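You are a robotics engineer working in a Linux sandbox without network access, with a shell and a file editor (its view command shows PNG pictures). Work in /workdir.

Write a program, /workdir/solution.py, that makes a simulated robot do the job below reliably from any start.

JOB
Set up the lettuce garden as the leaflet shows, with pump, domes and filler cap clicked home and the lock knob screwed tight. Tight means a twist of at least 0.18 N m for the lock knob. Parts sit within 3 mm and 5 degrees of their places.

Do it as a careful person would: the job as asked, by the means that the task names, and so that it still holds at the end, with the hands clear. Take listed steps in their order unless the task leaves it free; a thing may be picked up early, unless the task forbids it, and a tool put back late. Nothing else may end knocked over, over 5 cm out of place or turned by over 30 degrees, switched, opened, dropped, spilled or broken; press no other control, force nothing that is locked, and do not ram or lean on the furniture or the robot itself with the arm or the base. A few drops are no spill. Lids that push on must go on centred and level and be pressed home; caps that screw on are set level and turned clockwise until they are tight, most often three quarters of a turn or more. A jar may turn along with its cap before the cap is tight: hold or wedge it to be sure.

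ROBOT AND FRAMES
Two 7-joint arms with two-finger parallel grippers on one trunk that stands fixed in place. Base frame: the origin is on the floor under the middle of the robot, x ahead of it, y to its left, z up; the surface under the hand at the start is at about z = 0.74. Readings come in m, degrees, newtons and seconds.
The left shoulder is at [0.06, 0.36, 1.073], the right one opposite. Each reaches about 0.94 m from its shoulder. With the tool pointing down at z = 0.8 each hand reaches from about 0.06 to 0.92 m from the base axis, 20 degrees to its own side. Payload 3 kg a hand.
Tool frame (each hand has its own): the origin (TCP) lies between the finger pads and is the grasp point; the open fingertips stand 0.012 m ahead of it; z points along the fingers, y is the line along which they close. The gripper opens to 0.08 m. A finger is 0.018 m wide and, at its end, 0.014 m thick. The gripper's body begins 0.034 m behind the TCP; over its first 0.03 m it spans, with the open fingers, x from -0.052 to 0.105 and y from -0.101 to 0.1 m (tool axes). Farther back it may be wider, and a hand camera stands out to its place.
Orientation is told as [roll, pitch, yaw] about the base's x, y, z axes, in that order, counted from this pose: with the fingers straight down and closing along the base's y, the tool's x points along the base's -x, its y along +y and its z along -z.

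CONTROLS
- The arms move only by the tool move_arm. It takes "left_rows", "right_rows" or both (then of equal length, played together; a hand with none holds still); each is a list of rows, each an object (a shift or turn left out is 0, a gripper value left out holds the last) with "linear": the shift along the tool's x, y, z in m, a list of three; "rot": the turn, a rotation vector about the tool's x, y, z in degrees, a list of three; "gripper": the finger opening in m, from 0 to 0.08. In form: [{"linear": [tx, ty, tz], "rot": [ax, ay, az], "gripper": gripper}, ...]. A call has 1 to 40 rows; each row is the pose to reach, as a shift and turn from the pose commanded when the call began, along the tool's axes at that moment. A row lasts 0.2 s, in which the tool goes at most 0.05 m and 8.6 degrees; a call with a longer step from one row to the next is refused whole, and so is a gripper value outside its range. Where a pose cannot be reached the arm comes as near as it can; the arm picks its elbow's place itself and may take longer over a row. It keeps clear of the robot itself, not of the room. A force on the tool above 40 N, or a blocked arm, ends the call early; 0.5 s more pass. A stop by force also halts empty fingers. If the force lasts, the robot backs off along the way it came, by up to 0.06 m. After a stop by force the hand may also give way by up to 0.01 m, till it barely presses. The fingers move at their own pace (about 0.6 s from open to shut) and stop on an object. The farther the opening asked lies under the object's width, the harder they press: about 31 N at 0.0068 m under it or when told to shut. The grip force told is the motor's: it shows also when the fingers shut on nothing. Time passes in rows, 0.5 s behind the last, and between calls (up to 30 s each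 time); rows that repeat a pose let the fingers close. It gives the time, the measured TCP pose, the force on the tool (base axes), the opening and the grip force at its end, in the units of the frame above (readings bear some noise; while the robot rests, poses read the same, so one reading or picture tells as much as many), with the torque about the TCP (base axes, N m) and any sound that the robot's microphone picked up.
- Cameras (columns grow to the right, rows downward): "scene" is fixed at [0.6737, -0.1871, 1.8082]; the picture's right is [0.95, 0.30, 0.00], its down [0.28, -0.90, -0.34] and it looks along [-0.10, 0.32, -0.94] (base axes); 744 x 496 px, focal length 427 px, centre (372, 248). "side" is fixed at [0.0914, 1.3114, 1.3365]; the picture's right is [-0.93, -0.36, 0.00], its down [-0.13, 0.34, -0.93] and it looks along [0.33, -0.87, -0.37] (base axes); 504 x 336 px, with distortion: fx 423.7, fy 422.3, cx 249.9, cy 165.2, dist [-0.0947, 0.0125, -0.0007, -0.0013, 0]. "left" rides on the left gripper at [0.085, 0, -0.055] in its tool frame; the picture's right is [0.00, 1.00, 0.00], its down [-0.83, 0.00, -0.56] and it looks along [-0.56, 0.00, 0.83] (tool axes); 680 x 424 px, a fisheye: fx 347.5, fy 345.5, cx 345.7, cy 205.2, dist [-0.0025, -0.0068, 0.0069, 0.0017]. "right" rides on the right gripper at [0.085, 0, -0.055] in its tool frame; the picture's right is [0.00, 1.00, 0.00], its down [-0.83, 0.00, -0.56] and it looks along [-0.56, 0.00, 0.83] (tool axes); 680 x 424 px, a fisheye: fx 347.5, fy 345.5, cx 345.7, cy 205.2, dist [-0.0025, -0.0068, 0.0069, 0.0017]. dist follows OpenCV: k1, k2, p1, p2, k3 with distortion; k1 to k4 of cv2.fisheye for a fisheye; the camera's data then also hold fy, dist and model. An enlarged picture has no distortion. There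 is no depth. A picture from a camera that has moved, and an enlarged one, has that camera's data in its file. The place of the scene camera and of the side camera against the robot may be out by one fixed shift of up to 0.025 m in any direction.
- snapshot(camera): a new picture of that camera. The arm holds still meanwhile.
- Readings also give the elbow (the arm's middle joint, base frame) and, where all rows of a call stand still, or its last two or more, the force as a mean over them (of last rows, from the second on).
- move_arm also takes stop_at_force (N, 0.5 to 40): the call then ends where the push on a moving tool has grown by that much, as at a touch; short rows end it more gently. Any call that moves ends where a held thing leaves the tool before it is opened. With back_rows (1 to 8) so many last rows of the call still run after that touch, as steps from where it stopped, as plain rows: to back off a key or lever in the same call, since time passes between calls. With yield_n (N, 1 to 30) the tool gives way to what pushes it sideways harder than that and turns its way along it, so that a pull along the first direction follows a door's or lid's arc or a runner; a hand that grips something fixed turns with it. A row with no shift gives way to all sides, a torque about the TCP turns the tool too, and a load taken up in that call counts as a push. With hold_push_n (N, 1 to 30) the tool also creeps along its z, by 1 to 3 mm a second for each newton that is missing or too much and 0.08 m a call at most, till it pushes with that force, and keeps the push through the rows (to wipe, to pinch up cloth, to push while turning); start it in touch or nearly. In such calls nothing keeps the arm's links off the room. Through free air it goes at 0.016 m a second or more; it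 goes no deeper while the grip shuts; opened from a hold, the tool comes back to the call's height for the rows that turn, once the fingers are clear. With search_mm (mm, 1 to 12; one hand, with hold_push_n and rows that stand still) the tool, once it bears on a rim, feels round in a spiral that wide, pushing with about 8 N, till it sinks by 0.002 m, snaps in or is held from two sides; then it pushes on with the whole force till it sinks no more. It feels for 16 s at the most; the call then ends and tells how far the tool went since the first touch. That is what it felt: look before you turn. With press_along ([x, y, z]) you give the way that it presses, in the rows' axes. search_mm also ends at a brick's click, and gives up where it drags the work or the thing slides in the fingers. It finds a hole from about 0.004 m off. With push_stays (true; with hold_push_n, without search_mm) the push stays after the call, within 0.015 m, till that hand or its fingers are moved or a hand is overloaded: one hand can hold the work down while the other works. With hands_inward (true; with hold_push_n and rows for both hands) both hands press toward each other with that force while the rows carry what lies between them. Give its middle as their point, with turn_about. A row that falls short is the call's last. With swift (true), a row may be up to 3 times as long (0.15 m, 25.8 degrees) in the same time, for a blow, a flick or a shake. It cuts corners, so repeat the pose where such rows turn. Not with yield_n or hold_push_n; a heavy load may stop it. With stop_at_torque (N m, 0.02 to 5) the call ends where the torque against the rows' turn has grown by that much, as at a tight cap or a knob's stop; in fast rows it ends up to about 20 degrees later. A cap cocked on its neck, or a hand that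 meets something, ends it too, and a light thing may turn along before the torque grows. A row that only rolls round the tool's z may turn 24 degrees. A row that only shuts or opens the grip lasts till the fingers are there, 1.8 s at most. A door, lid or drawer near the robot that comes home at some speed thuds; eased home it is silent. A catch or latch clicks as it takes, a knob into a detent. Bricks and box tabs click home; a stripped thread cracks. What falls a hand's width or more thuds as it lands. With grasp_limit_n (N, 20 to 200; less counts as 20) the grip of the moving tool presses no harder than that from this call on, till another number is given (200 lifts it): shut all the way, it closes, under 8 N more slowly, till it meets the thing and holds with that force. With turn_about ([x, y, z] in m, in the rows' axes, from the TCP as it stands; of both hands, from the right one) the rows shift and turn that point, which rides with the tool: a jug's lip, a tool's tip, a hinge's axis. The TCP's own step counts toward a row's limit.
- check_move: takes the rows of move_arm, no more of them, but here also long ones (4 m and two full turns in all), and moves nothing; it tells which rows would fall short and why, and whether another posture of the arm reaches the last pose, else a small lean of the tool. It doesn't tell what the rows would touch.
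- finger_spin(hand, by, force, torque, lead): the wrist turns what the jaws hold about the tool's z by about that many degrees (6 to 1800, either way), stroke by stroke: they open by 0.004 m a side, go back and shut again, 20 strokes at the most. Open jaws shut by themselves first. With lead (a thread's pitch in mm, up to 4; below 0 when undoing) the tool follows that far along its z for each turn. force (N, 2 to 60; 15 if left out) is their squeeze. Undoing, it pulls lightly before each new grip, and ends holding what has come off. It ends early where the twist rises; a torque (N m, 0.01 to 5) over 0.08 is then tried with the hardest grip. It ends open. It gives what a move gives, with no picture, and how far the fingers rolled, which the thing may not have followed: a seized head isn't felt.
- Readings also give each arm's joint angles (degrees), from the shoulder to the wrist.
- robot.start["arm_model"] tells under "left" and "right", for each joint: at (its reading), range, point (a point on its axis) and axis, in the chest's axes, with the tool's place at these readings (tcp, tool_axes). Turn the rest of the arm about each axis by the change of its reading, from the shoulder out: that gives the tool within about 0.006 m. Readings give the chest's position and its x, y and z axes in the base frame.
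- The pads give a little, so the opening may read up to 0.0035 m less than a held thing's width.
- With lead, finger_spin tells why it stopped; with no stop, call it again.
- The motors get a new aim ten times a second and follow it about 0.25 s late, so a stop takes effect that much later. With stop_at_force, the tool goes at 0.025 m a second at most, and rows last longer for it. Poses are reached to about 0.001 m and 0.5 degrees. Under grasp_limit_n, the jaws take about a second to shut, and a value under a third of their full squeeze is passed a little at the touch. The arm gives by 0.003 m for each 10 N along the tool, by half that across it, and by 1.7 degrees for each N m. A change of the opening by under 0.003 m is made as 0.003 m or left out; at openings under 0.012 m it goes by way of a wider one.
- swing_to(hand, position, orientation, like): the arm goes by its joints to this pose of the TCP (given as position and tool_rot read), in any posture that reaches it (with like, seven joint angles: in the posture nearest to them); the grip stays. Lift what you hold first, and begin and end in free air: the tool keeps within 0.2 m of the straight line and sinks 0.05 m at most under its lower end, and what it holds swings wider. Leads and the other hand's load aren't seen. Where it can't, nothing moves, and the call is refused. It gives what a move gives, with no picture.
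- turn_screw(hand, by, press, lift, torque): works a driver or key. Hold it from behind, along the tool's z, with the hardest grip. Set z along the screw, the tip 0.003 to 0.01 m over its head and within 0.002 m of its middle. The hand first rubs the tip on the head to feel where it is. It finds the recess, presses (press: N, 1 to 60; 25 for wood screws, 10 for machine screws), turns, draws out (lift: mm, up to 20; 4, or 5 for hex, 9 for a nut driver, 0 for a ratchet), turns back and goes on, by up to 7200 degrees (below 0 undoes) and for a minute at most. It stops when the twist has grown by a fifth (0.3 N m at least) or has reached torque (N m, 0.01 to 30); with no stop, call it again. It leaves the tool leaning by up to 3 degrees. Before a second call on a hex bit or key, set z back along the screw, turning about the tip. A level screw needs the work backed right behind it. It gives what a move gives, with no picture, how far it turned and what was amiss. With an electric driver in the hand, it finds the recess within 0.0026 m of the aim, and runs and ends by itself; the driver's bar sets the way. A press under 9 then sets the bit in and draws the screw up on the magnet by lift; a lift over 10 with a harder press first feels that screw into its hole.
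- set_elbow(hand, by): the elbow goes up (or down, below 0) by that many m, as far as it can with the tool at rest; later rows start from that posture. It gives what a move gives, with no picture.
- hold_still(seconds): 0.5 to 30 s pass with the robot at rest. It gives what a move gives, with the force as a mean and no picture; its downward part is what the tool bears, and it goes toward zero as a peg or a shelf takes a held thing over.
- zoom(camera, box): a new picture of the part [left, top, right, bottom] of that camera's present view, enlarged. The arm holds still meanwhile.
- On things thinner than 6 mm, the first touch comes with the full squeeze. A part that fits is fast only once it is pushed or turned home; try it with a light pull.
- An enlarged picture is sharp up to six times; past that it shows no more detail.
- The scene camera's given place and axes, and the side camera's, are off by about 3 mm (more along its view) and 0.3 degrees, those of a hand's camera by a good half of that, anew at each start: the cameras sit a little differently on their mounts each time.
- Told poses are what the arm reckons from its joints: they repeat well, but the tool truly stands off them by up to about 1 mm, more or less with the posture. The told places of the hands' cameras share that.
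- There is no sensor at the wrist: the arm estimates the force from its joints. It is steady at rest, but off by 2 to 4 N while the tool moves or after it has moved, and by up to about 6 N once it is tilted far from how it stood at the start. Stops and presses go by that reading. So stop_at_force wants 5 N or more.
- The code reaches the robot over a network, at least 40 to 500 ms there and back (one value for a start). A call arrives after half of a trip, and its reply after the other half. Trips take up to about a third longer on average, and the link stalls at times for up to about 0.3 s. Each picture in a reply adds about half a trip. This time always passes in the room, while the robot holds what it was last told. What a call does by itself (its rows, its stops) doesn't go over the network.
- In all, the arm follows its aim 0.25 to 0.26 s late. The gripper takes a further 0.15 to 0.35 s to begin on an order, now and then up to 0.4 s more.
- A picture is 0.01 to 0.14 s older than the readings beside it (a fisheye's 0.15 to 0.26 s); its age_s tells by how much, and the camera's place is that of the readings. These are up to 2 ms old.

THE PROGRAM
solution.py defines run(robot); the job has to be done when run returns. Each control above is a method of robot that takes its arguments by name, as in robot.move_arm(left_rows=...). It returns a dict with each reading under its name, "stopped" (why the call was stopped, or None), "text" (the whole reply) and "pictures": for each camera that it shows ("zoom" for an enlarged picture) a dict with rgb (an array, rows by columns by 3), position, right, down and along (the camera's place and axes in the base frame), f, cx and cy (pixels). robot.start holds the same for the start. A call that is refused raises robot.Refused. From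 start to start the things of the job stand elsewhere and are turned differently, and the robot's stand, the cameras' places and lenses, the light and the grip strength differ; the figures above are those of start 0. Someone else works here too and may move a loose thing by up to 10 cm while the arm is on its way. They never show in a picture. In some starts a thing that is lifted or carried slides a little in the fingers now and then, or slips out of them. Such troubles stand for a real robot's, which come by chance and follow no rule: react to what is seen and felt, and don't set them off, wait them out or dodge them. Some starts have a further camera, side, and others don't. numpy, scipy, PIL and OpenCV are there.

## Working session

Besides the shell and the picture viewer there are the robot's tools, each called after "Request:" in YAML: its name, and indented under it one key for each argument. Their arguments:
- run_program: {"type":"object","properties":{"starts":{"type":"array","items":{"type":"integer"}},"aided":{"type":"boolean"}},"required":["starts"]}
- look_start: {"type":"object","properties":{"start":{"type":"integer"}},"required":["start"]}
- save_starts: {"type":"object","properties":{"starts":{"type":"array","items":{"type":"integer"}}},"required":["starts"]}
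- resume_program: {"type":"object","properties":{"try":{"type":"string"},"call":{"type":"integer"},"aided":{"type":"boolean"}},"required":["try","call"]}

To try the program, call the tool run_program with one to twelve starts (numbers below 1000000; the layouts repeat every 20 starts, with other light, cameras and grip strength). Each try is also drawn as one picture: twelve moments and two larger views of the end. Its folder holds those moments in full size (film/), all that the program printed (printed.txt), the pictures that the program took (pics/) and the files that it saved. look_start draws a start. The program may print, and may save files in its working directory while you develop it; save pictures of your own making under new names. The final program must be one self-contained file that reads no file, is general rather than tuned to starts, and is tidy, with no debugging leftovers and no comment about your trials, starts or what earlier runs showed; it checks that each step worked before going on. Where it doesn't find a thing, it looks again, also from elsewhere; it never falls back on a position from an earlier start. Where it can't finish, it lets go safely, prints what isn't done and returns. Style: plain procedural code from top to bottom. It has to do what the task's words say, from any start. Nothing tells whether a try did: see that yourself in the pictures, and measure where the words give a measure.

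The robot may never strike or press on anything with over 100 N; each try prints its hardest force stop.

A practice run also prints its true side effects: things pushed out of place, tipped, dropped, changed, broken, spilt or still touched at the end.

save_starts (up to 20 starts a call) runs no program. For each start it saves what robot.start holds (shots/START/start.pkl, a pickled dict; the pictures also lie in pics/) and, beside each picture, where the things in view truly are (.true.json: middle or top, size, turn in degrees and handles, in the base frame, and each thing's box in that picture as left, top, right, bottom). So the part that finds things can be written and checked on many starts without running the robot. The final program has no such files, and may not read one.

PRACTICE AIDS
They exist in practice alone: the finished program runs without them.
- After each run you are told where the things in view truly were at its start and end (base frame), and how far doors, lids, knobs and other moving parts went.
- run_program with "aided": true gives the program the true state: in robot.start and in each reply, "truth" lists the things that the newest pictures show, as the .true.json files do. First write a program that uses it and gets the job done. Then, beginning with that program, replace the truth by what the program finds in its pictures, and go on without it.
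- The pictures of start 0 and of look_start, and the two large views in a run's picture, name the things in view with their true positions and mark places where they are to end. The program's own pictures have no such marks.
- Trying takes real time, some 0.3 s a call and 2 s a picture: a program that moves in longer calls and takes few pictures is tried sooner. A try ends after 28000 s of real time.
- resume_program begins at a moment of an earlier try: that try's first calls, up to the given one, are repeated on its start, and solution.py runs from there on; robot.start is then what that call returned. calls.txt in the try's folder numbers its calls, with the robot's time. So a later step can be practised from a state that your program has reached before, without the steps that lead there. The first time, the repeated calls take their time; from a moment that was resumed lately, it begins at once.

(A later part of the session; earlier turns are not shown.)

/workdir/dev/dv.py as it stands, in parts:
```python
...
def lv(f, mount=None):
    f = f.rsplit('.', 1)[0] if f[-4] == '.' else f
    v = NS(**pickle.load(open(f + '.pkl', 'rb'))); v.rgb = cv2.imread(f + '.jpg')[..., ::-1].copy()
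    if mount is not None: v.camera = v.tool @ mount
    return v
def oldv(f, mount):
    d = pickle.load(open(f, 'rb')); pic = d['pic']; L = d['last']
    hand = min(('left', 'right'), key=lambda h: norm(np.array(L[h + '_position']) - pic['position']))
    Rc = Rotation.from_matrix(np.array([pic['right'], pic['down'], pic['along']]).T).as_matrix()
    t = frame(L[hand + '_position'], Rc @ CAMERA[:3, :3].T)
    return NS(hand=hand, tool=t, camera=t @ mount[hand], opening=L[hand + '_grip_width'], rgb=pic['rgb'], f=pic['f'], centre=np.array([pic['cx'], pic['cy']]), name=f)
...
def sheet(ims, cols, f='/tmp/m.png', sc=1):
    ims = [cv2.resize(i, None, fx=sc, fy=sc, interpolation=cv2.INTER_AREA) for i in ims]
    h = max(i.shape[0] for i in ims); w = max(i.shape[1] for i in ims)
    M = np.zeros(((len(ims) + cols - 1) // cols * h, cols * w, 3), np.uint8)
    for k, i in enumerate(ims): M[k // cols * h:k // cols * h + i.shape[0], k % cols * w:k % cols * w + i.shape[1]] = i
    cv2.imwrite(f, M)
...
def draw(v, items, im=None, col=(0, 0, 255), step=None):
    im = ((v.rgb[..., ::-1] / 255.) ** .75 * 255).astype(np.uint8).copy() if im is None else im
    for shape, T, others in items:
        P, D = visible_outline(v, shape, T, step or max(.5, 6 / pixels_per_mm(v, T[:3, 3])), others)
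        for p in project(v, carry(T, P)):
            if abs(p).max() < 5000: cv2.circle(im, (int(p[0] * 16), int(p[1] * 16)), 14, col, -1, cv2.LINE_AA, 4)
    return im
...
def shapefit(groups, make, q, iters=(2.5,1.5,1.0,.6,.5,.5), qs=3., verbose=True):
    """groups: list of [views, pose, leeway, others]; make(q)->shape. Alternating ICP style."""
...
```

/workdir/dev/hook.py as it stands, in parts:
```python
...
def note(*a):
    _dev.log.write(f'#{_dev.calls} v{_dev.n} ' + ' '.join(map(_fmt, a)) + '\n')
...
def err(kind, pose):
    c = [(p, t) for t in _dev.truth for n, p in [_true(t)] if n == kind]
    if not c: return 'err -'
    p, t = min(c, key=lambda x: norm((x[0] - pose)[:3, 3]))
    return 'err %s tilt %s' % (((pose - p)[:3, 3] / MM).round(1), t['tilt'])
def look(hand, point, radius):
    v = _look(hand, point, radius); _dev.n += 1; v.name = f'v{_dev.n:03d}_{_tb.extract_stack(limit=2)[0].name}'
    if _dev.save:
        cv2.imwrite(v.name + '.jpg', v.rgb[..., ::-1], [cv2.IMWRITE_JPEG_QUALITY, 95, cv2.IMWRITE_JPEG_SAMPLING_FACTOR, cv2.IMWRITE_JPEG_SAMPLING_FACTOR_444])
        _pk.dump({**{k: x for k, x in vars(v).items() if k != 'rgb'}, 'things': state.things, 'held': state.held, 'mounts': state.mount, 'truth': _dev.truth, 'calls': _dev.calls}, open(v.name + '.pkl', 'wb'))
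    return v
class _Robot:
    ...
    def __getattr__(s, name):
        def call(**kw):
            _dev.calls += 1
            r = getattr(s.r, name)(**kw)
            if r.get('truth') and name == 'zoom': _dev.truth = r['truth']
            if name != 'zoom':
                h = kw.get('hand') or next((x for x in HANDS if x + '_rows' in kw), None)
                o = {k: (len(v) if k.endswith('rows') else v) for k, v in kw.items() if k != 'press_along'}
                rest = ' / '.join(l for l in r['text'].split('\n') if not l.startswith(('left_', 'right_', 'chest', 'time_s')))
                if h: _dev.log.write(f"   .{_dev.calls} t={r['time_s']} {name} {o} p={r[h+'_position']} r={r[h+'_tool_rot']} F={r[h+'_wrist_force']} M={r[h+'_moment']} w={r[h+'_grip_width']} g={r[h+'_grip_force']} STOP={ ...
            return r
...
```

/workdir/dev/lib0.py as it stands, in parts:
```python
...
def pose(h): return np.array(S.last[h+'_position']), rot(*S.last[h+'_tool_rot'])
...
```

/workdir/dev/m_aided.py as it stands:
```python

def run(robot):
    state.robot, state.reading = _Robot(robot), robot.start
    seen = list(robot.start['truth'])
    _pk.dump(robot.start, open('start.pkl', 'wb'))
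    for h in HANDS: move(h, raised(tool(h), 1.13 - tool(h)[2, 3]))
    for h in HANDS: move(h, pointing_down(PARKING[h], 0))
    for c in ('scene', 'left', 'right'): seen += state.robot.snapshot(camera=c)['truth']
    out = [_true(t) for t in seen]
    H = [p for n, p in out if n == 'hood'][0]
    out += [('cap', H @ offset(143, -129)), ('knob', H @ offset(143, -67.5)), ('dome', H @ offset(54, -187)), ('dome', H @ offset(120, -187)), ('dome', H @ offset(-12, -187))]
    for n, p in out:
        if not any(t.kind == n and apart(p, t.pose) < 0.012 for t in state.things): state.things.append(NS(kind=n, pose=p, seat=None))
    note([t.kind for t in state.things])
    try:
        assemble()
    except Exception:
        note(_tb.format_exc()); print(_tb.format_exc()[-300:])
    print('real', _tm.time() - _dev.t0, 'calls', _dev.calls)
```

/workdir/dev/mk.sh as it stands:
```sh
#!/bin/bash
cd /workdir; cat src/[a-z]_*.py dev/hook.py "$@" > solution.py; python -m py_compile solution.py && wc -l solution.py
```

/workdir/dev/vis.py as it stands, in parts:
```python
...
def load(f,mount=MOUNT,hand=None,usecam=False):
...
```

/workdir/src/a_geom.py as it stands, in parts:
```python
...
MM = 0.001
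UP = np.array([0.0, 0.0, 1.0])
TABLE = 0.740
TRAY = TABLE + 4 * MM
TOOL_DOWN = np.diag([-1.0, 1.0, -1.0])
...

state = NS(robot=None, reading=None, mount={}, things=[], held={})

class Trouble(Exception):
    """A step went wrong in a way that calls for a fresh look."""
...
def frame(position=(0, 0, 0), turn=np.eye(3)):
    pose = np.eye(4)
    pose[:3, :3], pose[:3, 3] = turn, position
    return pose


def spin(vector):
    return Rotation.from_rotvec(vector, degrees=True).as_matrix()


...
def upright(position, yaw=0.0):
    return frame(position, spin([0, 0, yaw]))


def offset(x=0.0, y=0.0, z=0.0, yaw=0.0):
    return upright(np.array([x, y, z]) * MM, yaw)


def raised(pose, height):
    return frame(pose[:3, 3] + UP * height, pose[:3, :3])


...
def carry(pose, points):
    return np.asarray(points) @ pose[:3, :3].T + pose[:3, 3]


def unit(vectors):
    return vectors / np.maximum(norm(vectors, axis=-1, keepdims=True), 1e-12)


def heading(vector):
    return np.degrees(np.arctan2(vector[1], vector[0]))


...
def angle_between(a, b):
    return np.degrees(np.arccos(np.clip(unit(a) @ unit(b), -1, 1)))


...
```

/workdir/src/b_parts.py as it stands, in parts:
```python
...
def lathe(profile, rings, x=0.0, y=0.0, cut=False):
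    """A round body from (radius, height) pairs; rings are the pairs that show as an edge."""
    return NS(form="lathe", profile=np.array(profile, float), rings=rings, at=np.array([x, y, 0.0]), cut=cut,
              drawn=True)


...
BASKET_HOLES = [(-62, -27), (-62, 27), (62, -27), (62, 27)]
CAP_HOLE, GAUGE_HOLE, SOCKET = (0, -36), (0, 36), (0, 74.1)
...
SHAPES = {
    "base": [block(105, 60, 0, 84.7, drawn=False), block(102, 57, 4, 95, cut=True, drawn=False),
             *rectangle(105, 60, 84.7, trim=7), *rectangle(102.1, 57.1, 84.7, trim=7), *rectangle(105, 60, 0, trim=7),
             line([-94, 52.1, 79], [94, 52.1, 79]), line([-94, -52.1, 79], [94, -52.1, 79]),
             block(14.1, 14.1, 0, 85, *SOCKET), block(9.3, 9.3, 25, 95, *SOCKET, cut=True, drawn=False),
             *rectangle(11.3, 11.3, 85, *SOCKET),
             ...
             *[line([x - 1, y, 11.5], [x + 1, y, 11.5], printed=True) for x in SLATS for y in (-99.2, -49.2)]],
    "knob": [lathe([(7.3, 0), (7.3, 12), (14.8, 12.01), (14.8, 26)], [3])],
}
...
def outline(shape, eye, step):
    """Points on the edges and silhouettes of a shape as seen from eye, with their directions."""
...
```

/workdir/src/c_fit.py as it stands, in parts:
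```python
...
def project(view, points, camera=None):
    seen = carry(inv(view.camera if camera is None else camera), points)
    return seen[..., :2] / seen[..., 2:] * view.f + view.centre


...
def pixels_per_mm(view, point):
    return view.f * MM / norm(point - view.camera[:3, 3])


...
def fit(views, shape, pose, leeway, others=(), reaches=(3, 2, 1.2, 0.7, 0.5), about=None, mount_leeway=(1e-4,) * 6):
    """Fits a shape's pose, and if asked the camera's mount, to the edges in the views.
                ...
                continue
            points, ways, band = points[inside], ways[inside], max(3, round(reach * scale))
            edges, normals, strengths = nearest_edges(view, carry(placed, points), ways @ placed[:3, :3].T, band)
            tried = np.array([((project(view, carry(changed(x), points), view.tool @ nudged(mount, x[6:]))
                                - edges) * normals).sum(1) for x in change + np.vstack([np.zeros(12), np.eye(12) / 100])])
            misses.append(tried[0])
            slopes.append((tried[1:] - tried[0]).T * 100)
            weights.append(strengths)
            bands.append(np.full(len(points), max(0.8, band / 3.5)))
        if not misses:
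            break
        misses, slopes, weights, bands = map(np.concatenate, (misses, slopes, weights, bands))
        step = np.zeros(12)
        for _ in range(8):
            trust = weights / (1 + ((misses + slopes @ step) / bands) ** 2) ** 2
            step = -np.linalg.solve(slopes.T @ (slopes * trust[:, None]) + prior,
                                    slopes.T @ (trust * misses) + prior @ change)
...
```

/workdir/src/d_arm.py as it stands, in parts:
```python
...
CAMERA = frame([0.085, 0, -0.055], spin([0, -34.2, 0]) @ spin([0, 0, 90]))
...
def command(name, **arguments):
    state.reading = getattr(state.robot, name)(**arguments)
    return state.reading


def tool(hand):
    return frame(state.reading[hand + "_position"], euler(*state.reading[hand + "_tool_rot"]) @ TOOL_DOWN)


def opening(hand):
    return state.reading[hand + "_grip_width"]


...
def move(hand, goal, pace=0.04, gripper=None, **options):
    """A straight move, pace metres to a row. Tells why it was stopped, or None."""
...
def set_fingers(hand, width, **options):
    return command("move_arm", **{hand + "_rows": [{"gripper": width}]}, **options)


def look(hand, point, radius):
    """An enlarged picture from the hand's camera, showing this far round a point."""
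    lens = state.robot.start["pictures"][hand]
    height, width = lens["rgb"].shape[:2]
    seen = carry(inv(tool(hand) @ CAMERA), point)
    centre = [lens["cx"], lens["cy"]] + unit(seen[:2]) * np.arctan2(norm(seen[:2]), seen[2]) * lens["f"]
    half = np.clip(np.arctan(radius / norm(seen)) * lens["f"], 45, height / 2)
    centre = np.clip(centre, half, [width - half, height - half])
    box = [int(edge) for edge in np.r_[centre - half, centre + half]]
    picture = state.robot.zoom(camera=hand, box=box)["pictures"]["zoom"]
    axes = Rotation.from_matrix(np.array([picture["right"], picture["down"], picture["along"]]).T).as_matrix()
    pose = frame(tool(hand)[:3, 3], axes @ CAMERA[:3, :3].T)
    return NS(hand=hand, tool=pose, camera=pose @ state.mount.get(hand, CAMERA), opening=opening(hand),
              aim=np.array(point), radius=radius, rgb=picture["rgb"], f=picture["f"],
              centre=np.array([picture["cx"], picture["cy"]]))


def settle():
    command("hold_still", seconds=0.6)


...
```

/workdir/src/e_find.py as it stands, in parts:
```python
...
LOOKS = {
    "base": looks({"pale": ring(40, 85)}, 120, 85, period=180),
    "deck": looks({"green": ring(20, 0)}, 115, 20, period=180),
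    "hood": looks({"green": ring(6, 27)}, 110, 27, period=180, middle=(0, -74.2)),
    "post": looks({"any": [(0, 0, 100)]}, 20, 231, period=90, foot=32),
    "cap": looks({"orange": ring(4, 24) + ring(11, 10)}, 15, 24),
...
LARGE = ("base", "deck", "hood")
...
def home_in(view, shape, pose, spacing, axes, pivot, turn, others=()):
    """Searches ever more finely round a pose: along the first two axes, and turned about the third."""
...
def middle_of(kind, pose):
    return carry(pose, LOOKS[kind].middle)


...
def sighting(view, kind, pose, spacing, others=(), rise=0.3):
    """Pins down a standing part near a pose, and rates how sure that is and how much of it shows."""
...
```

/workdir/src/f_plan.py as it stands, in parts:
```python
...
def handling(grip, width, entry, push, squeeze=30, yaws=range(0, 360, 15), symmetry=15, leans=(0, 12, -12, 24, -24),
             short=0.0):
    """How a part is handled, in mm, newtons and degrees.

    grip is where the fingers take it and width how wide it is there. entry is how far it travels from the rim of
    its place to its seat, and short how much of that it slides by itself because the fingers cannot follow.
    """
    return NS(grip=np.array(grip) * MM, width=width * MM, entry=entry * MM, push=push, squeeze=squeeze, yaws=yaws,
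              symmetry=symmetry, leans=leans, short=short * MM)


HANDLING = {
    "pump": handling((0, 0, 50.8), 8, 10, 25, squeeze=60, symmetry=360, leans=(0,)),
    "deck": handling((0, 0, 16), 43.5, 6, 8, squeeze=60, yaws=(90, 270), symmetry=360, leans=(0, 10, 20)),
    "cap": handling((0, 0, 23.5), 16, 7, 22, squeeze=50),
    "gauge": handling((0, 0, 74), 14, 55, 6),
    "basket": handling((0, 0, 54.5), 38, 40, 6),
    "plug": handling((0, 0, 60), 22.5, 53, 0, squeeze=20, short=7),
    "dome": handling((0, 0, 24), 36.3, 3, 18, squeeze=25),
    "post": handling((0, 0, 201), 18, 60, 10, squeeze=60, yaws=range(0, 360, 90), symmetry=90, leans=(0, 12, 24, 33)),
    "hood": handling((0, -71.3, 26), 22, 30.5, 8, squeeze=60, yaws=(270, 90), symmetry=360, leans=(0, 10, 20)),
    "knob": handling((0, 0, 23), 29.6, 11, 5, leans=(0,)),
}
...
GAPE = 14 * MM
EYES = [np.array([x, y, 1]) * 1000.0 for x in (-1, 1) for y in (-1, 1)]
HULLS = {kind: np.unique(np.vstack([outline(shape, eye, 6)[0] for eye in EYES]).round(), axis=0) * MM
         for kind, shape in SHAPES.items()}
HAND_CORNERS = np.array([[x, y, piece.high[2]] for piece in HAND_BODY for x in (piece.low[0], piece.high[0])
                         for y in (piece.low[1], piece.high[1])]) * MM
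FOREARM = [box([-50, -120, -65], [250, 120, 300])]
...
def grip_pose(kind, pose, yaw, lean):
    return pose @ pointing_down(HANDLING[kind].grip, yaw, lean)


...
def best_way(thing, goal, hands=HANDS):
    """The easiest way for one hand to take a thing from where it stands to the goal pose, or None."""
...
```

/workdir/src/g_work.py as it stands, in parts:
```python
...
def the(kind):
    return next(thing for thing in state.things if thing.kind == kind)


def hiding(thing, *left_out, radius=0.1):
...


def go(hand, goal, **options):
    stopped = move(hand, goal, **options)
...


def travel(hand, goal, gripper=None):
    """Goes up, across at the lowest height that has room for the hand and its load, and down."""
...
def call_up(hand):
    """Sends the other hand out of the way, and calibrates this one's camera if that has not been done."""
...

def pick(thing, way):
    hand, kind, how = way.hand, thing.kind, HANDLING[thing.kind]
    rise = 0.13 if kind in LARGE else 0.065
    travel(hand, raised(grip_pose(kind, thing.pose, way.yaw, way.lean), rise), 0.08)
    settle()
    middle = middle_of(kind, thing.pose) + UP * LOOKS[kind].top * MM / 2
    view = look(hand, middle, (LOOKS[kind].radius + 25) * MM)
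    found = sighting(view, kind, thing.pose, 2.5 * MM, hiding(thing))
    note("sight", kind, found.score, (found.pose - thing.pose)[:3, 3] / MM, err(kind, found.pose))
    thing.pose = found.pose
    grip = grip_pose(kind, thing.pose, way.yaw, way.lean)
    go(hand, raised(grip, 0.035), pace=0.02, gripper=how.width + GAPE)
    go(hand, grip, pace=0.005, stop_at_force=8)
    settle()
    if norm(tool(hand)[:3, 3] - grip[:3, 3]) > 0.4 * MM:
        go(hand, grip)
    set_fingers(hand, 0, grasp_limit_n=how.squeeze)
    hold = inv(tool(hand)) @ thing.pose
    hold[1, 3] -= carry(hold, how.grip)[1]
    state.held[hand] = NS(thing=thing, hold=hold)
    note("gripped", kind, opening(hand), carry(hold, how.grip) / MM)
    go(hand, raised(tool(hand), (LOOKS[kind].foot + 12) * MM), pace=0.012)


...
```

View /tmp/m.png

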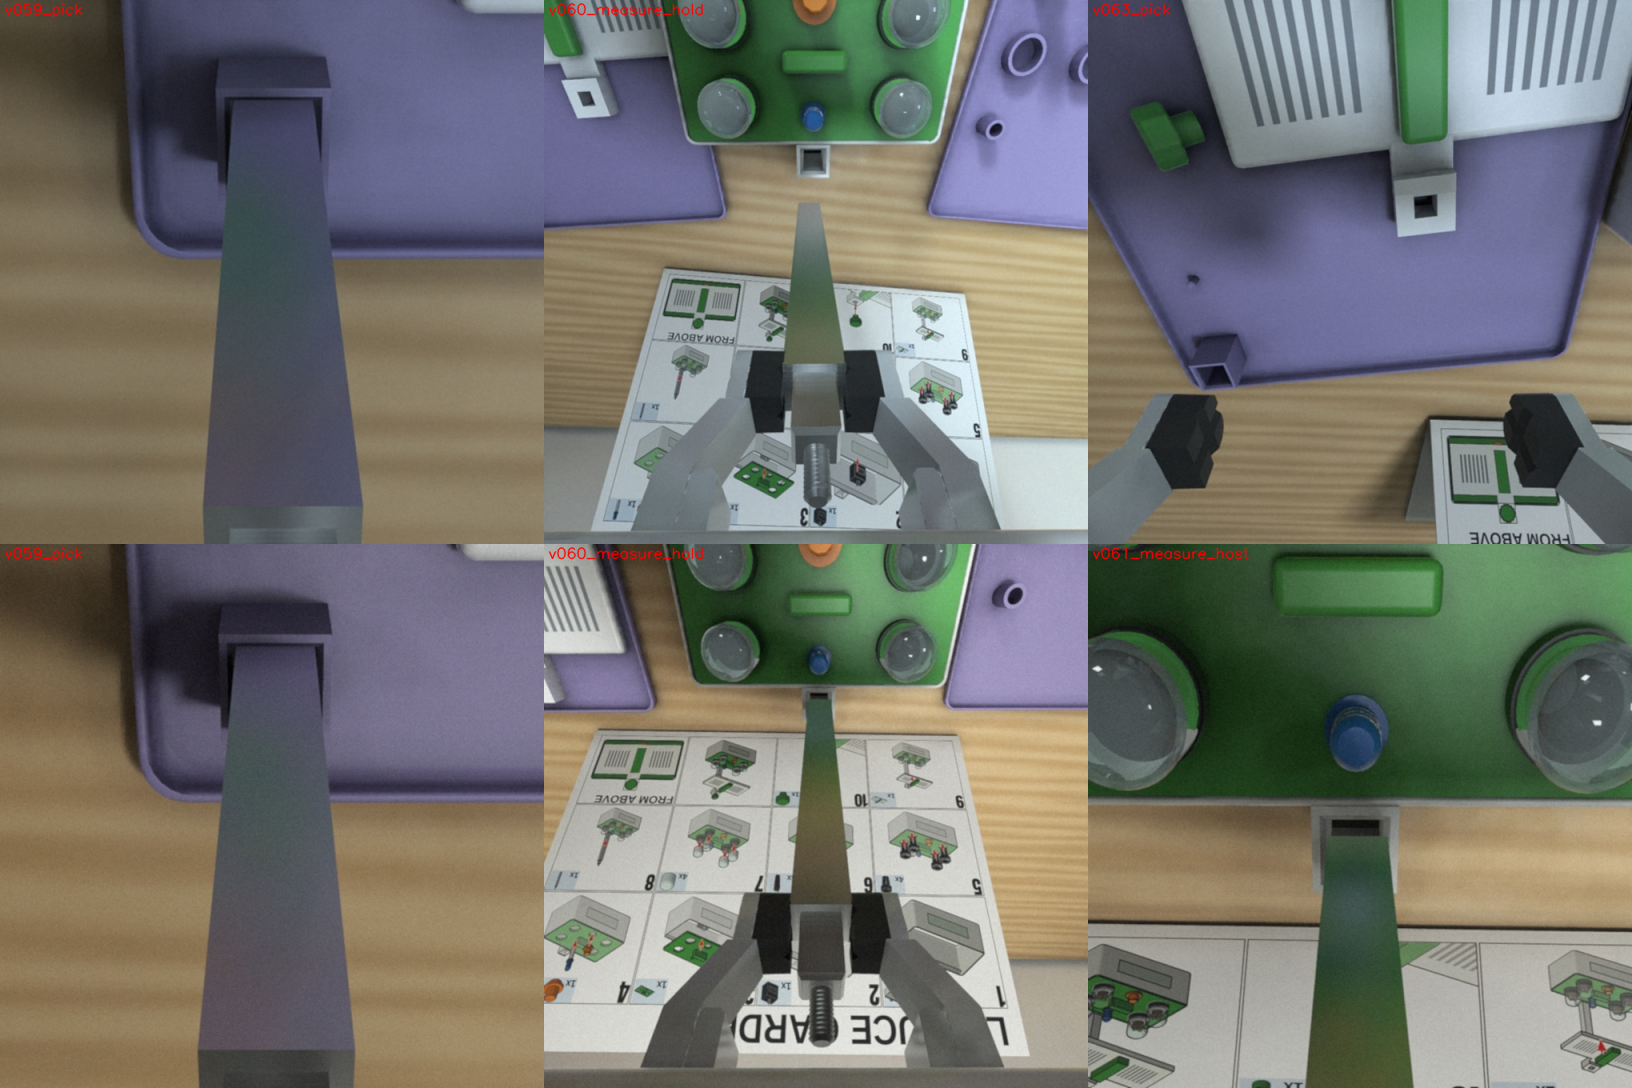

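View /workdir/runs/012_start7/film.png

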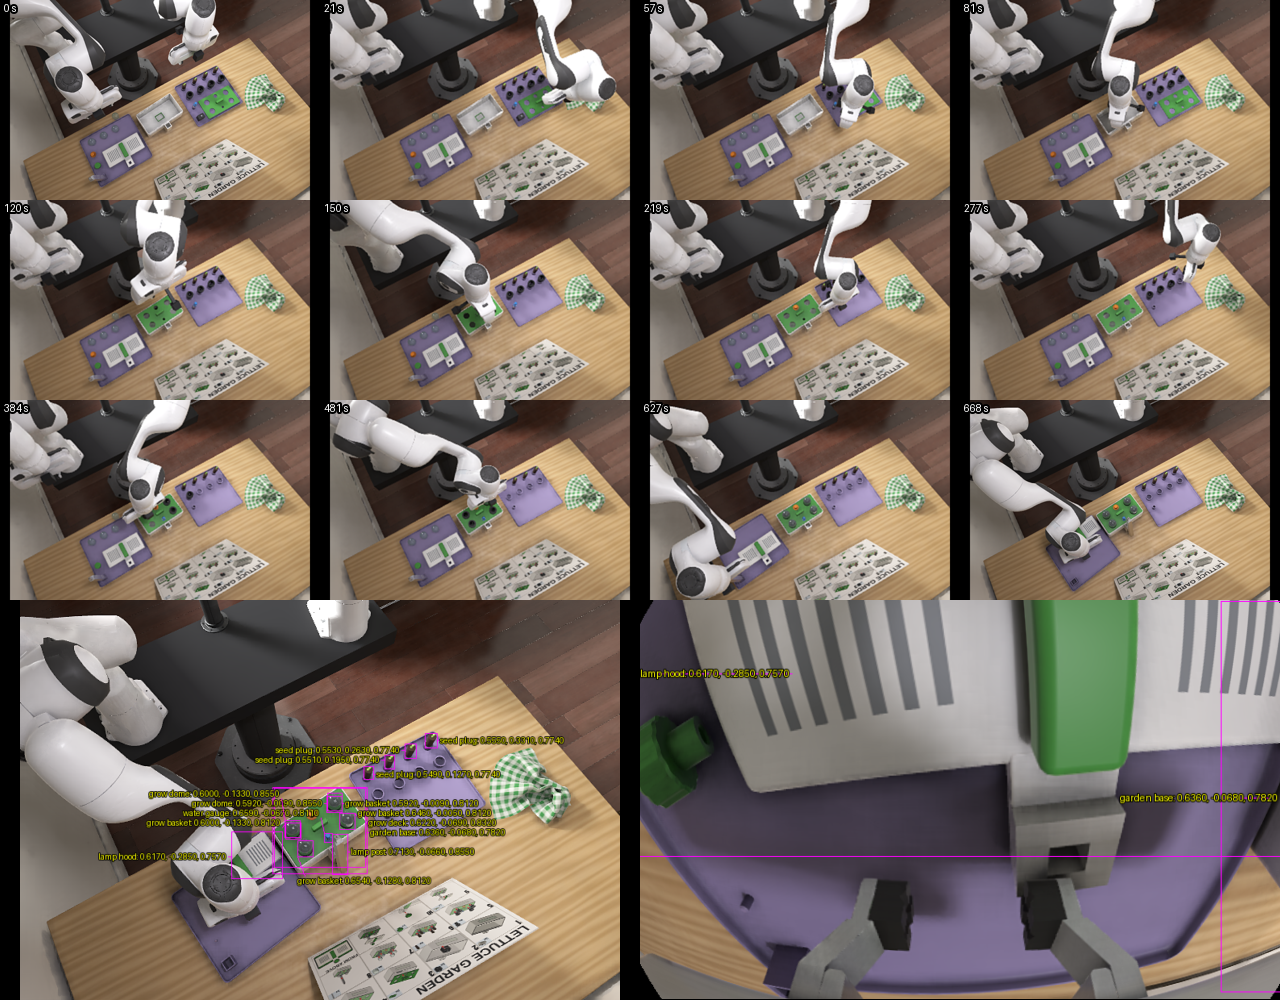

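```bash
cd /workdir; cat >> dev/dv.py <<'E'
def lvs(run, *ns):
    return [lv(glob.glob(f'/workdir/runs/{run}/v{n:03d}*.pkl')[0]) for n in ns]
def thing_in(v, kind, i=0):
    return [t for t in v.things if t.kind == kind][i]
def held_pose(v):
    return v.tool @ v.held[v.hand].hold
def crop(v, im, P, r, size=560):
    c = project(v, np.array(P)); k = int(r * pixels_per_mm(v, np.array(P)))
    return cv2.resize(cv2.getRectSubPix(im, (2 * k, 2 * k), (float(c[0]), float(c[1]))), (size, size), interpolation=cv2.INTER_CUBIC)
E
cat > /tmp/t.py <<'E'
exec(open('/workdir/dev/dv.py').read())
a,b,c,d,e=lvs('012_start4',60,66,68,69,70)
print(a.rgb.shape)
ims=[]
P=held_pose(a); ims.append(crop(a,draw(a,[(SHAPES['post'],P,())]),carry(P,[0,0,.21]),35))
P=thing_in(b,'post').pose; ims.append(crop(b,draw(b,[(SHAPES['post'],P,())]),carry(P,[0,0,.21]),35))
P=thing_in(c,'knob').pose; ims.append(crop(c,draw(c,[(SHAPES['knob'],P,())]),carry(P,[0,0,.015]),25))
P=held_pose(d); ims.append(crop(d,draw(d,[(SHAPES['knob'],P,())]),carry(P,[0,0,.015]),25))
P=thing_in(e,'hood').pose; ims.append(crop(e,draw(e,[(SHAPES['hood'],P,())]),carry(P,[0,0,.015]),45))
f,=lvs('012_start7',63); ims.append(cv2.resize(f.rgb[100:240,30:170,::-1],(560,560),interpolation=cv2.INTER_CUBIC))
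sheet(ims,3)
E
python /tmp/t.py
```

```text
(680, 680, 3)
```

View /tmp/m.png

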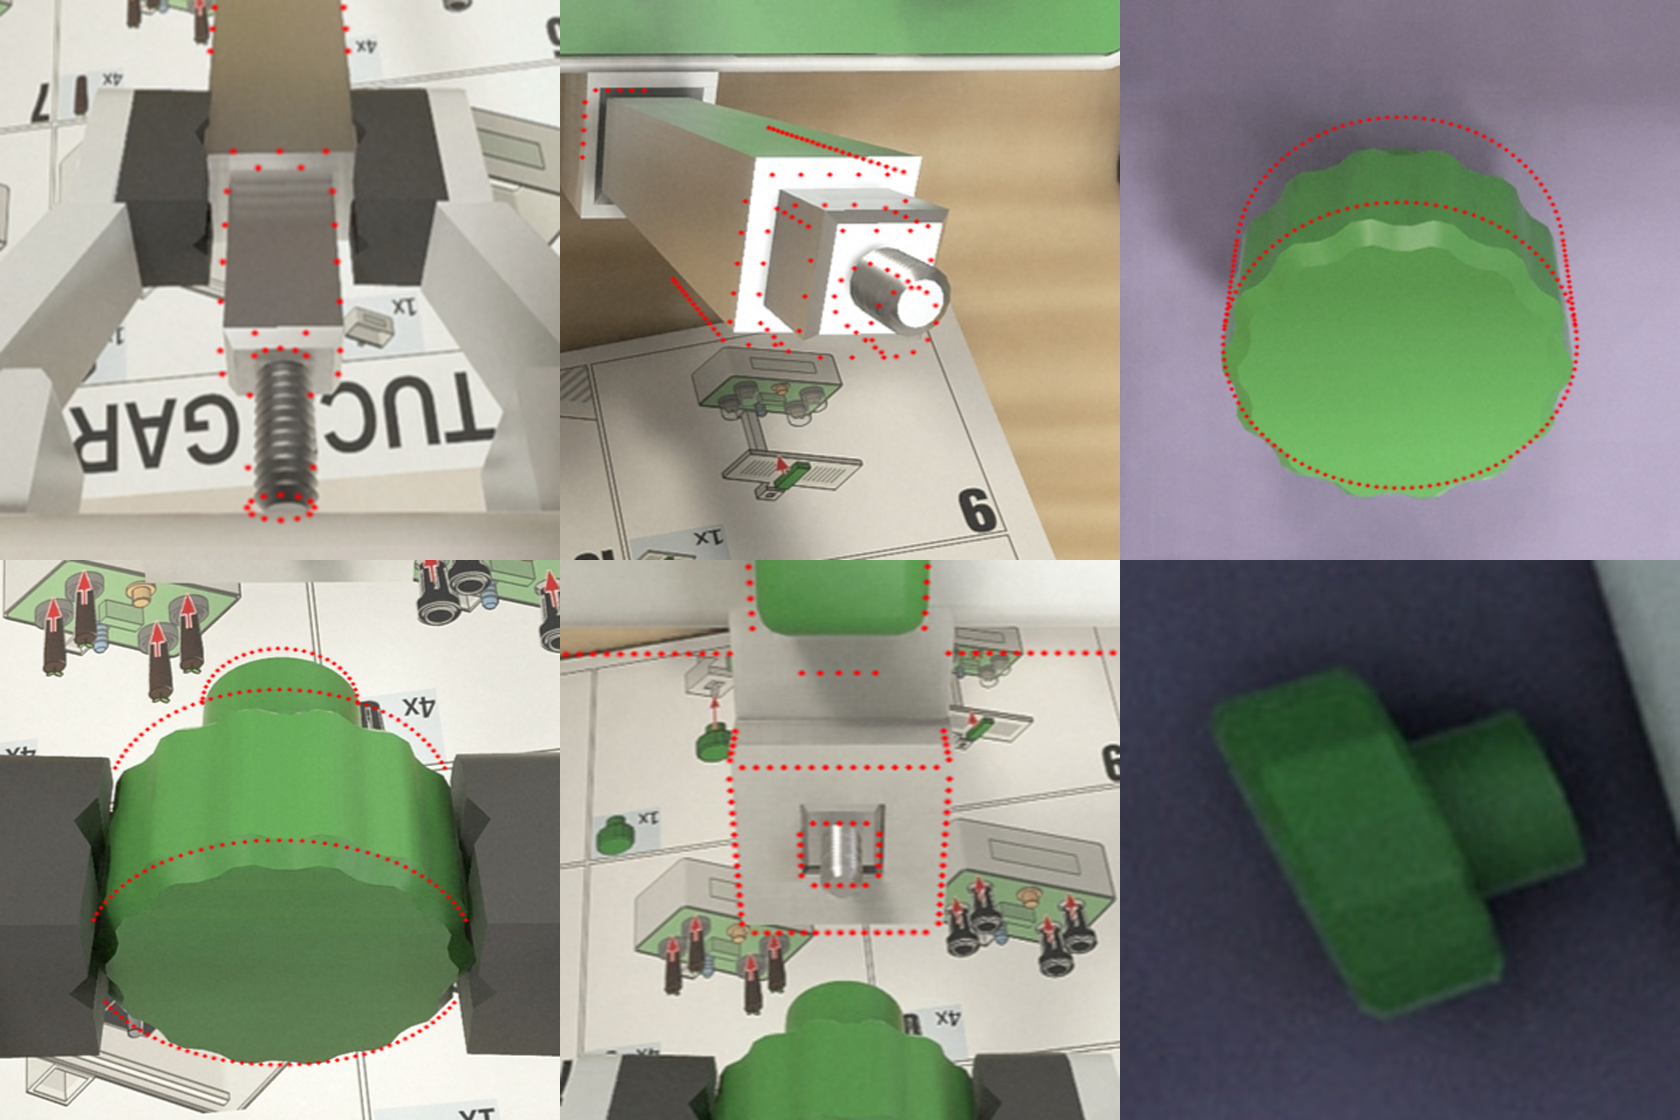

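```bash
cd /workdir; cat > /tmp/t.py <<'E'
exec(open('/workdir/dev/dv.py').read())
M=pickle.load(open('runs/010_start4/mounts.pkl','rb'))
c,d,e=lvs('012_start4',68,69,70); c5,d5,e5=lvs('012_start5',68,69,70)
old=[oldv(f'runs/010_start4/tray_knob_{i}.pkl',M) for i in range(3)]
def make(q): return [lathe([(q[0],0),(q[0],q[1]),(q[2],q[1]+.01),(q[2],q[3]),(q[4],q[5])],[4])]
P=thing_in(c,'knob').pose.copy(); P[2,3]=TRAY
P5=thing_in(c5,'knob').pose.copy(); P5[2,3]=TRAY
def exp(d,c):
    return d.tool@frame([0,0,.023],TOOL_DOWN)
L=[2,2,.01,.01,.01,.01]
G=[[[c],P,L],[[c5],P5,L],[old,P.copy(),L],[[d],exp(d,c),[1,1,.3,.3,.3,.01]],[[d5],exp(d5,c5),[1,1,.3,.3,.3,.01]]]
q=shapefit(G,make,[7.3,14.5,14.6,25,13.6,26.5],iters=(2,1.5,1.2,1,.8,.8,.8))
ims=[]
for g in G:
    for v in g[0][:2]: ims.append(crop(v,draw(v,[(make(q),g[1],())]),carry(g[1],[0,0,.015]),25,450))
    print(g[1][:3,3]*1000)
sheet(ims,3)
E
python /tmp/t.py
```

```text
q [ 7.21 13.15 14.5  24.98 14.45 25.05] 
sd [0.04 0.08 0.02 0.05 0.02 0.05] qual 0.54
[ 575.46 -416.59  744.  ]
[ 533.21 -378.49  744.  ]
[ 574.2 -416.1  744. ]
[ 651.17   -8.9  1017.57]
[ 605.37   57.09 1017.2 ]
```

View /tmp/m.png

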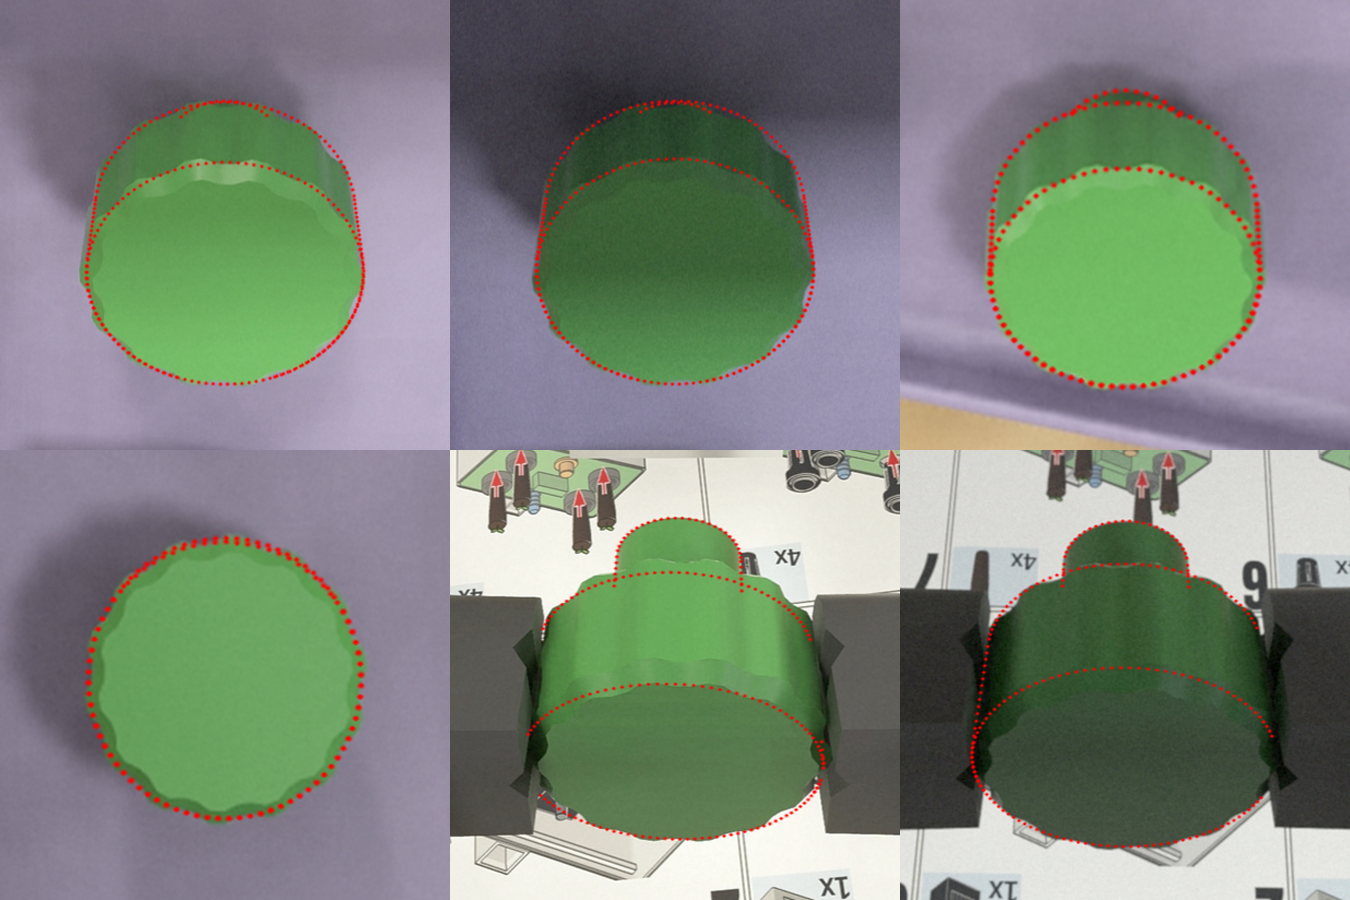

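```bash
cd /workdir; python - <<'E'
p='src/b_parts.py'; s=open(p).read()
s=s.replace('[lathe([(7.3, 0), (7.3, 12), (14.8, 12.01), (14.8, 26)], [3])]','[lathe([(7.2, 0), (7.2, 13.2), (14.55, 13.21), (14.55, 25), (13.5, 26)], [3])]')
s=s.rstrip('\n')+'''
EYES = [np.array([x, y, 1]) * 1000.0 for x in (-1, 1) for y in (-1, 1)]
HULLS = {kind: np.unique(np.vstack([outline(shape, eye, 6)[0] for eye in EYES]).round(), axis=0) * MM
         for kind, shape in SHAPES.items()}
'''
open(p,'w').write(s)
p='src/f_plan.py'; s=open(p).read()
s=s[:s.index('EYES =')]+s[s.index('HAND_CORNERS ='):]
s=s.replace('"post": handling((0, 0, 201)','"post": handling((0, 0, 199)').replace('"knob": handling((0, 0, 23), 29.6, 11, 5','"knob": handling((0, 0, 24), 29.6, 5.5, 5')
s=s.replace('"dome": handling((0, 0, 24), 36.3, 3, 18','"dome": handling((0, 0, 24), 36.3, 3, 20')
open(p,'w').write(s)
p='src/c_fit.py'; s=open(p).read()
s=s.replace("bands.append(np.full(len(points), max(0.8, band / 3.5)))","bands.append(np.full(len(points), max(0.8, band / 3.5, scale / 4.5)))")
open(p,'w').write(s)
p='src/d_arm.py'; s=open(p).read()
old=s[s.index('def look(hand'):s.index('    box = [int(edge)')]
new='''def look(hand, points, margin):
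    """An enlarged picture from the hand's camera that shows the points and a margin round them."""
    lens = state.robot.start["pictures"][hand]
    height, width = lens["rgb"].shape[:2]
    seen = carry(inv(tool(hand) @ CAMERA), np.atleast_2d(points))
    off_axis = np.arctan2(norm(seen[:, :2], axis=1), seen[:, 2])[:, None]
    pixels = [lens["cx"], lens["cy"]] + unit(seen[:, :2]) * off_axis * lens["f"]
    spread = np.arctan(margin / norm(seen, axis=1))[:, None] * lens["f"]
    low, high = (pixels - spread).min(0), (pixels + spread).max(0)
    half = np.clip((high - low).max() / 2, 45, height / 2)
    centre = np.clip((low + high) / 2, half, [width - half, height - half])
'''
s=s.replace(old,new).replace("aim=np.array(point), radius=radius,","aim=np.atleast_2d(points).mean(0), radius=margin,")
s=s.replace('''    state.reading = getattr(state.robot, name)(**arguments)
''','''    state.reading = getattr(state.robot, name)(**arguments)
    state.heard += " ".join(text for text in state.reading["text"].splitlines() if text.startswith("heard"))
''')
open(p,'w').write(s)
p='src/a_geom.py'; s=open(p).read()
s=s.replace("mount={}, things=[], held={})","heard=\"\", mount={}, things=[], held={}, vacant=[])")
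open(p,'w').write(s)

p='src/g_work.py'; s=open(p).read()
s=s[:s.index('def pick(')]+'''def look_at(hand, kind, pose, margin):
    return look(hand, carry(pose, HULLS[kind]), margin)


def pick(thing, way):
    hand, kind, how = way.hand, thing.kind, HANDLING[thing.kind]
    rise = 0.12 if kind in LARGE else 0.065
    travel(hand, raised(grip_pose(kind, thing.pose, way.yaw, way.lean), rise), 0.08)
    settle()
    view = look_at(hand, kind, thing.pose, 0.012)
    found = sighting(view, kind, thing.pose, 2.5 * MM, hiding(thing))
    note("sight", kind, found.score, (found.pose - thing.pose)[:3, 3] / MM, err(kind, found.pose))
    if found.score < 0.4:
        raise Trouble(f"the {kind} is not where it was")
    thing.pose = found.pose
    grip = grip_pose(kind, thing.pose, way.yaw, way.lean)
    go(hand, raised(grip, 0.04), pace=0.02, gripper=how.width + GAPE)
    go(hand, grip, pace=0.005, stop_at_force=8)
    if norm(tool(hand)[:3, 3] - grip[:3, 3]) > 0.5 * MM:
        go(hand, grip)
    set_fingers(hand, 0, grasp_limit_n=how.squeeze)
    hold = inv(tool(hand)) @ thing.pose
    if how.flat:
        hold[:3, :3] = grip_pose(kind, np.eye(4), way.yaw, way.lean)[:3, :3].T
    hold[:3, 3] += carry(inv(tool(hand)), grip[:3, 3]) * [1, 0, 1] - carry(hold, how.grip)
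    state.held[hand] = NS(thing=thing, hold=hold)
    note("gripped", kind, opening(hand), carry(hold, how.grip) / MM)
    if abs(opening(hand) - how.width + MM) > 3 * MM:
        raise Trouble(f"the {kind} was not gripped")
    if not LOOKS[kind].foot and thing.pose[2, 3] > TRAY - 2 * MM:
        state.vacant.append(middle_of(kind, thing.pose) * [1, 1, 0] + UP * TRAY)
    go(hand, raised(tool(hand), (LOOKS[kind].foot + 12) * MM), pace=0.012)


def measure_hold(hand):
    load = state.held[hand]
    kind, how = load.thing.kind, HANDLING[load.thing.kind]
    view = look_at(hand, kind, tool(hand) @ load.hold, 0.008)
    shape, pose = SHAPES[kind], view.tool @ load.hold
    twist = 2 if kind == "pump" else 0.3 if how.flat else 0.01
    swing = np.degrees(2 * MM / norm(HULLS[kind] - how.grip, axis=1).max())
    kept = fit([view], shape, pose, [0.3, 0.3, 0.3, 0.3, swing / 5, twist], about=view.tool, reaches=(1.5, 1, 0.7, 0.5))
    axes = view.tool[:3, [0, 2, 1]].T
    starts = [home_in(view, shape, view.tool @ frame([0, 0, 0.003], spin([0, 3 * k * swing, 0])) @ load.hold, 2 * MM, axes,
                      view.tool[:3, 3], swing) for k in range(-2, 3)]
    slid = max((fit([view], shape, start, [1, 0.3, 1, 0.3, swing, twist], about=view.tool, reaches=(1.5, 1, 0.7, 0.5))
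                for start in starts), key=lambda each: each.quality)
    for name, found in (("kept", kept), ("slid", slid)):
        change = inv(view.tool) @ found.pose @ inv(pose) @ view.tool
        note("hold", name, kind, found.quality, change[:3, 3] / MM, Rotation.from_matrix(change[:3, :3]).as_rotvec(degrees=True),
             err(kind, found.pose))
    load.hold = inv(view.tool) @ (slid if slid.quality > kept.quality + 0.1 else kept).pose
    return view


def nominal(thing):
    """The pose of a part of the garden, level and at the height that its seat gives it."""
    height = TABLE if thing.kind == "base" else nominal(thing.host)[2, 3] + thing.seat[2, 3]
    return upright([*thing.pose[:2, 3], height], heading(thing.pose[:, 0]))


def measure_host(hand, host, point, view):
    load = state.held[hand]
    kind, shape, pose = host.kind, SHAPES[host.kind], nominal(host)
    others = hiding(host, load.thing) + [(SHAPES[load.thing.kind], tool(hand) @ load.hold)]
    views = [view if load.thing.kind == "deck" else look(hand, point, 0.11 if kind in LARGE else 0.035)]
    if kind in LARGE and load.thing.kind != "deck":
        views.append(look(hand, point, 0.035))
    if kind == "hood":
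        pose = host.pose
    tilt = {"post": 0.5, "hood": 1.5}.get(kind, 0.15)
    pose = home_in(views[-1], shape, pose, 1.5 * MM, np.eye(3), point, 0, others)
    found = fit(views, shape, pose, [2, 2, 0.7, tilt, tilt, 1 if LOOKS[kind].period else 0.01], others, about=frame(point))
    note("host", kind, found.quality, (found.pose - nominal(host))[:3, 3] / MM, angle_between(found.pose[:3, 2], UP), err(kind, found.pose))
    host.pose = found.pose
    return found.quality


def place(thing, way, host, seat):
    hand, kind, how = way.hand, thing.kind, HANDLING[thing.kind]
    load = state.held[hand]

    def seated():
        place = host.pose @ seat @ offset(yaw=way.turn)
        return upright(place[:3, 3], heading(place[:, 0])) @ inv(load.hold)

    hover = raised(seated(), how.entry + 0.025)
    if kind == "hood":
        aside = carry(hover, [0.065, 0.04, 0.03]) - (host.pose @ seat)[:3, 3]
        hover = frame(-aside * [1, 1, 0]) @ hover
    travel(hand, hover)
    settle()
    view = measure_hold(hand)
    if measure_host(hand, host, (host.pose @ seat)[:3, 3] + UP * how.entry * (kind != "hood"), view) < 0.4:
        raise Trouble(f"the {host.kind} is not where it was")
    goal = seated()
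    state.heard = ""
    go(hand, raised(goal, how.entry + 0.015), pace=0.02)
    go(hand, raised(goal, how.entry + 0.003), pace=0.004, stop_at_force=8)
    stopped = move(hand, raised(goal, max(how.entry - 0.006, how.short)), pace=0.0015, stop_at_force=6)
    note("entry", kind, bool(stopped), (tool(hand) - goal)[:3, 3] / MM)
    down = (goal[:3, :3].T @ -UP).tolist()
    if stopped and tool(hand)[2, 3] - goal[2, 3] > how.entry - 0.0015 and how.entry > 0.005 and kind != "knob":
        command("move_arm", **{hand + "_rows": [{}] * 5}, hold_push_n=max(how.push, 8), search_mm=4, press_along=down)
        note("search", kind, (tool(hand) - goal)[:3, 3] / MM)
        goal[:2, 3] = tool(hand)[:2, 3]
    if tool(hand)[2, 3] - goal[2, 3] > how.short + 0.002 and how.entry > 0.012:
        stopped = move(hand, raised(goal, how.short + 0.001), pace=0.003, stop_at_force=8)
        note("slide", kind, bool(stopped), (tool(hand) - goal)[:3, 3] / MM)
    if how.push:
        command("move_arm", **{hand + "_rows": [{}] * 8}, hold_push_n=how.push, press_along=down)
        note("press", kind, (tool(hand) - goal)[:3, 3] / MM, state.heard)
    if tool(hand)[2, 3] - goal[2, 3] > how.short + 0.005:
        raise Trouble(f"the {kind} did not go in")
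    if kind == "knob":
        for _ in range(4):
            command("finger_spin", hand=hand, by=1440, force=20, torque=0.3, lead=1.0)
            note("spin", (tool(hand) - goal)[:3, 3] / MM, state.reading["text"][-150:], {k: v for k, v in state.reading.items() if k[:4] not in ("left", "righ", "text", "pict", "trut", "ches")})
            if state.reading["stopped"] or "twist" in state.reading["text"]:
                break
    else:
        set_fingers(hand, how.width + GAPE / 2)
    del state.held[hand]
    thing.host, thing.seat = host, seat if kind != "knob" else offset(z=19)
    thing.pose = host.pose @ thing.seat
    go(hand, raised(tool(hand), 0.06), pace=0.02)
    settle()
    view = look_at(hand, kind, thing.pose, 0.012)
    found = fit([view], SHAPES[kind], thing.pose, [1, 1, 2, 1, 1, 2 if LOOKS[kind].period else 0.01], hiding(thing))
    note("placed", kind, found.quality, (found.pose - thing.pose)[:3, 3] / MM, err(kind, thing.pose))
    if kind == "hood":
        thing.pose = found.pose


def put_aside(thing, way, spot):
    hand, load = way.hand, state.held[way.hand]
    goal = spot @ offset(yaw=way.turn) @ inv(load.hold)
    travel(hand, raised(goal, 0.02))
    move(hand, raised(goal, 0.003), pace=0.004, stop_at_force=6)
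    move(hand, raised(goal, -0.002), pace=0.0015, stop_at_force=5)
    set_fingers(hand, HANDLING[thing.kind].width + GAPE)
    del state.held[hand]
    thing.pose = spot
    go(hand, raised(tool(hand), 0.05), pace=0.02)


def hand_over(thing, goal):
    """Sets a part down where the hand that reaches its place can take it."""
    for spot in sorted(state.vacant, key=lambda each: abs(each[1] - goal[1, 3])):
        was, first = thing.pose, best_way(thing, frame(spot))
        thing.pose = frame(spot)
        second = first and best_way(thing, goal)
        thing.pose = was
        if second:
            call_up(first.hand)
            pick(thing, first)
            put_aside(thing, first, frame(spot))
            return second
    raise Trouble(f"no hand reaches both the {thing.kind} and its place")


def install(kind, host, seat):
    goal = raised(host.pose @ seat, HANDLING[kind].short)
    loose = [thing for thing in state.things if thing.kind == kind and thing.seat is None]
    ways = [(way, thing) for thing in loose for way in [best_way(thing, goal)] if way]
    way, thing = min(ways, key=lambda each: each[0].effort) if ways else (hand_over(loose[0], goal), loose[0])
    note("way", kind, way)
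    call_up(way.hand)
    pick(thing, way)
    place(thing, way, host, seat)
    return thing


def assemble():
    base = the("base")
    install("pump", base, offset(z=5))
    deck = install("deck", base, offset(z=85))
    install("cap", deck, offset(*CAP_HOLE, -7))
    install("gauge", deck, offset(*GAUGE_HOLE, -55))
    baskets = [install("basket", deck, offset(*hole, -40)) for hole in BASKET_HOLES]
    for basket in baskets:
        install("plug", basket, offset(z=2))
    for basket in baskets:
        install("dome", basket, offset(z=52))
    post = install("post", base, offset(*SOCKET, 25))
    hood = install("hood", post, offset(z=200))
    install("knob", hood, offset(z=25))
'''
open(p,'w').write(s)
p='src/f_plan.py'; s=open(p).read()
s=s.replace("symmetry=symmetry, leans=leans, short=short * MM)","symmetry=symmetry, leans=leans, short=short * MM, flat=len(yaws) <= 4)")
open(p,'w').write(s)
p='dev/hook.py'; s=open(p).read()
s=s.replace("return 'err %s tilt %s' % (((pose - p)[:3, 3] / MM).round(1), t['tilt'])","return 'err %s yaw %.0f tilt %s' % (((pose - p)[:3, 3] / MM).round(1), (heading(pose[:, 0]) - t['yaw'] + 45) % 90 - 45 if LOOKS[kind].period else 0, t['tilt']) if norm((pose - p)[:3, 3]) < .04 else 'err -'")
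s=s.replace("_tb.extract_stack(limit=2)[0].name","[f.name for f in _tb.extract_stack(limit=3) if not f.name.startswith(\"look\")][-1]")
s=s.replace("if not l.startswith(('left_', 'right_', 'chest', 'time_s')))","if not l.startswith(('left_', 'right_', 'chest', 'time_s')) and 'joints allow' not in l)")
open(p,'w').write(s)
E
dev/mk.sh dev/m_aided.py
```

```text
1082 solution.py
```

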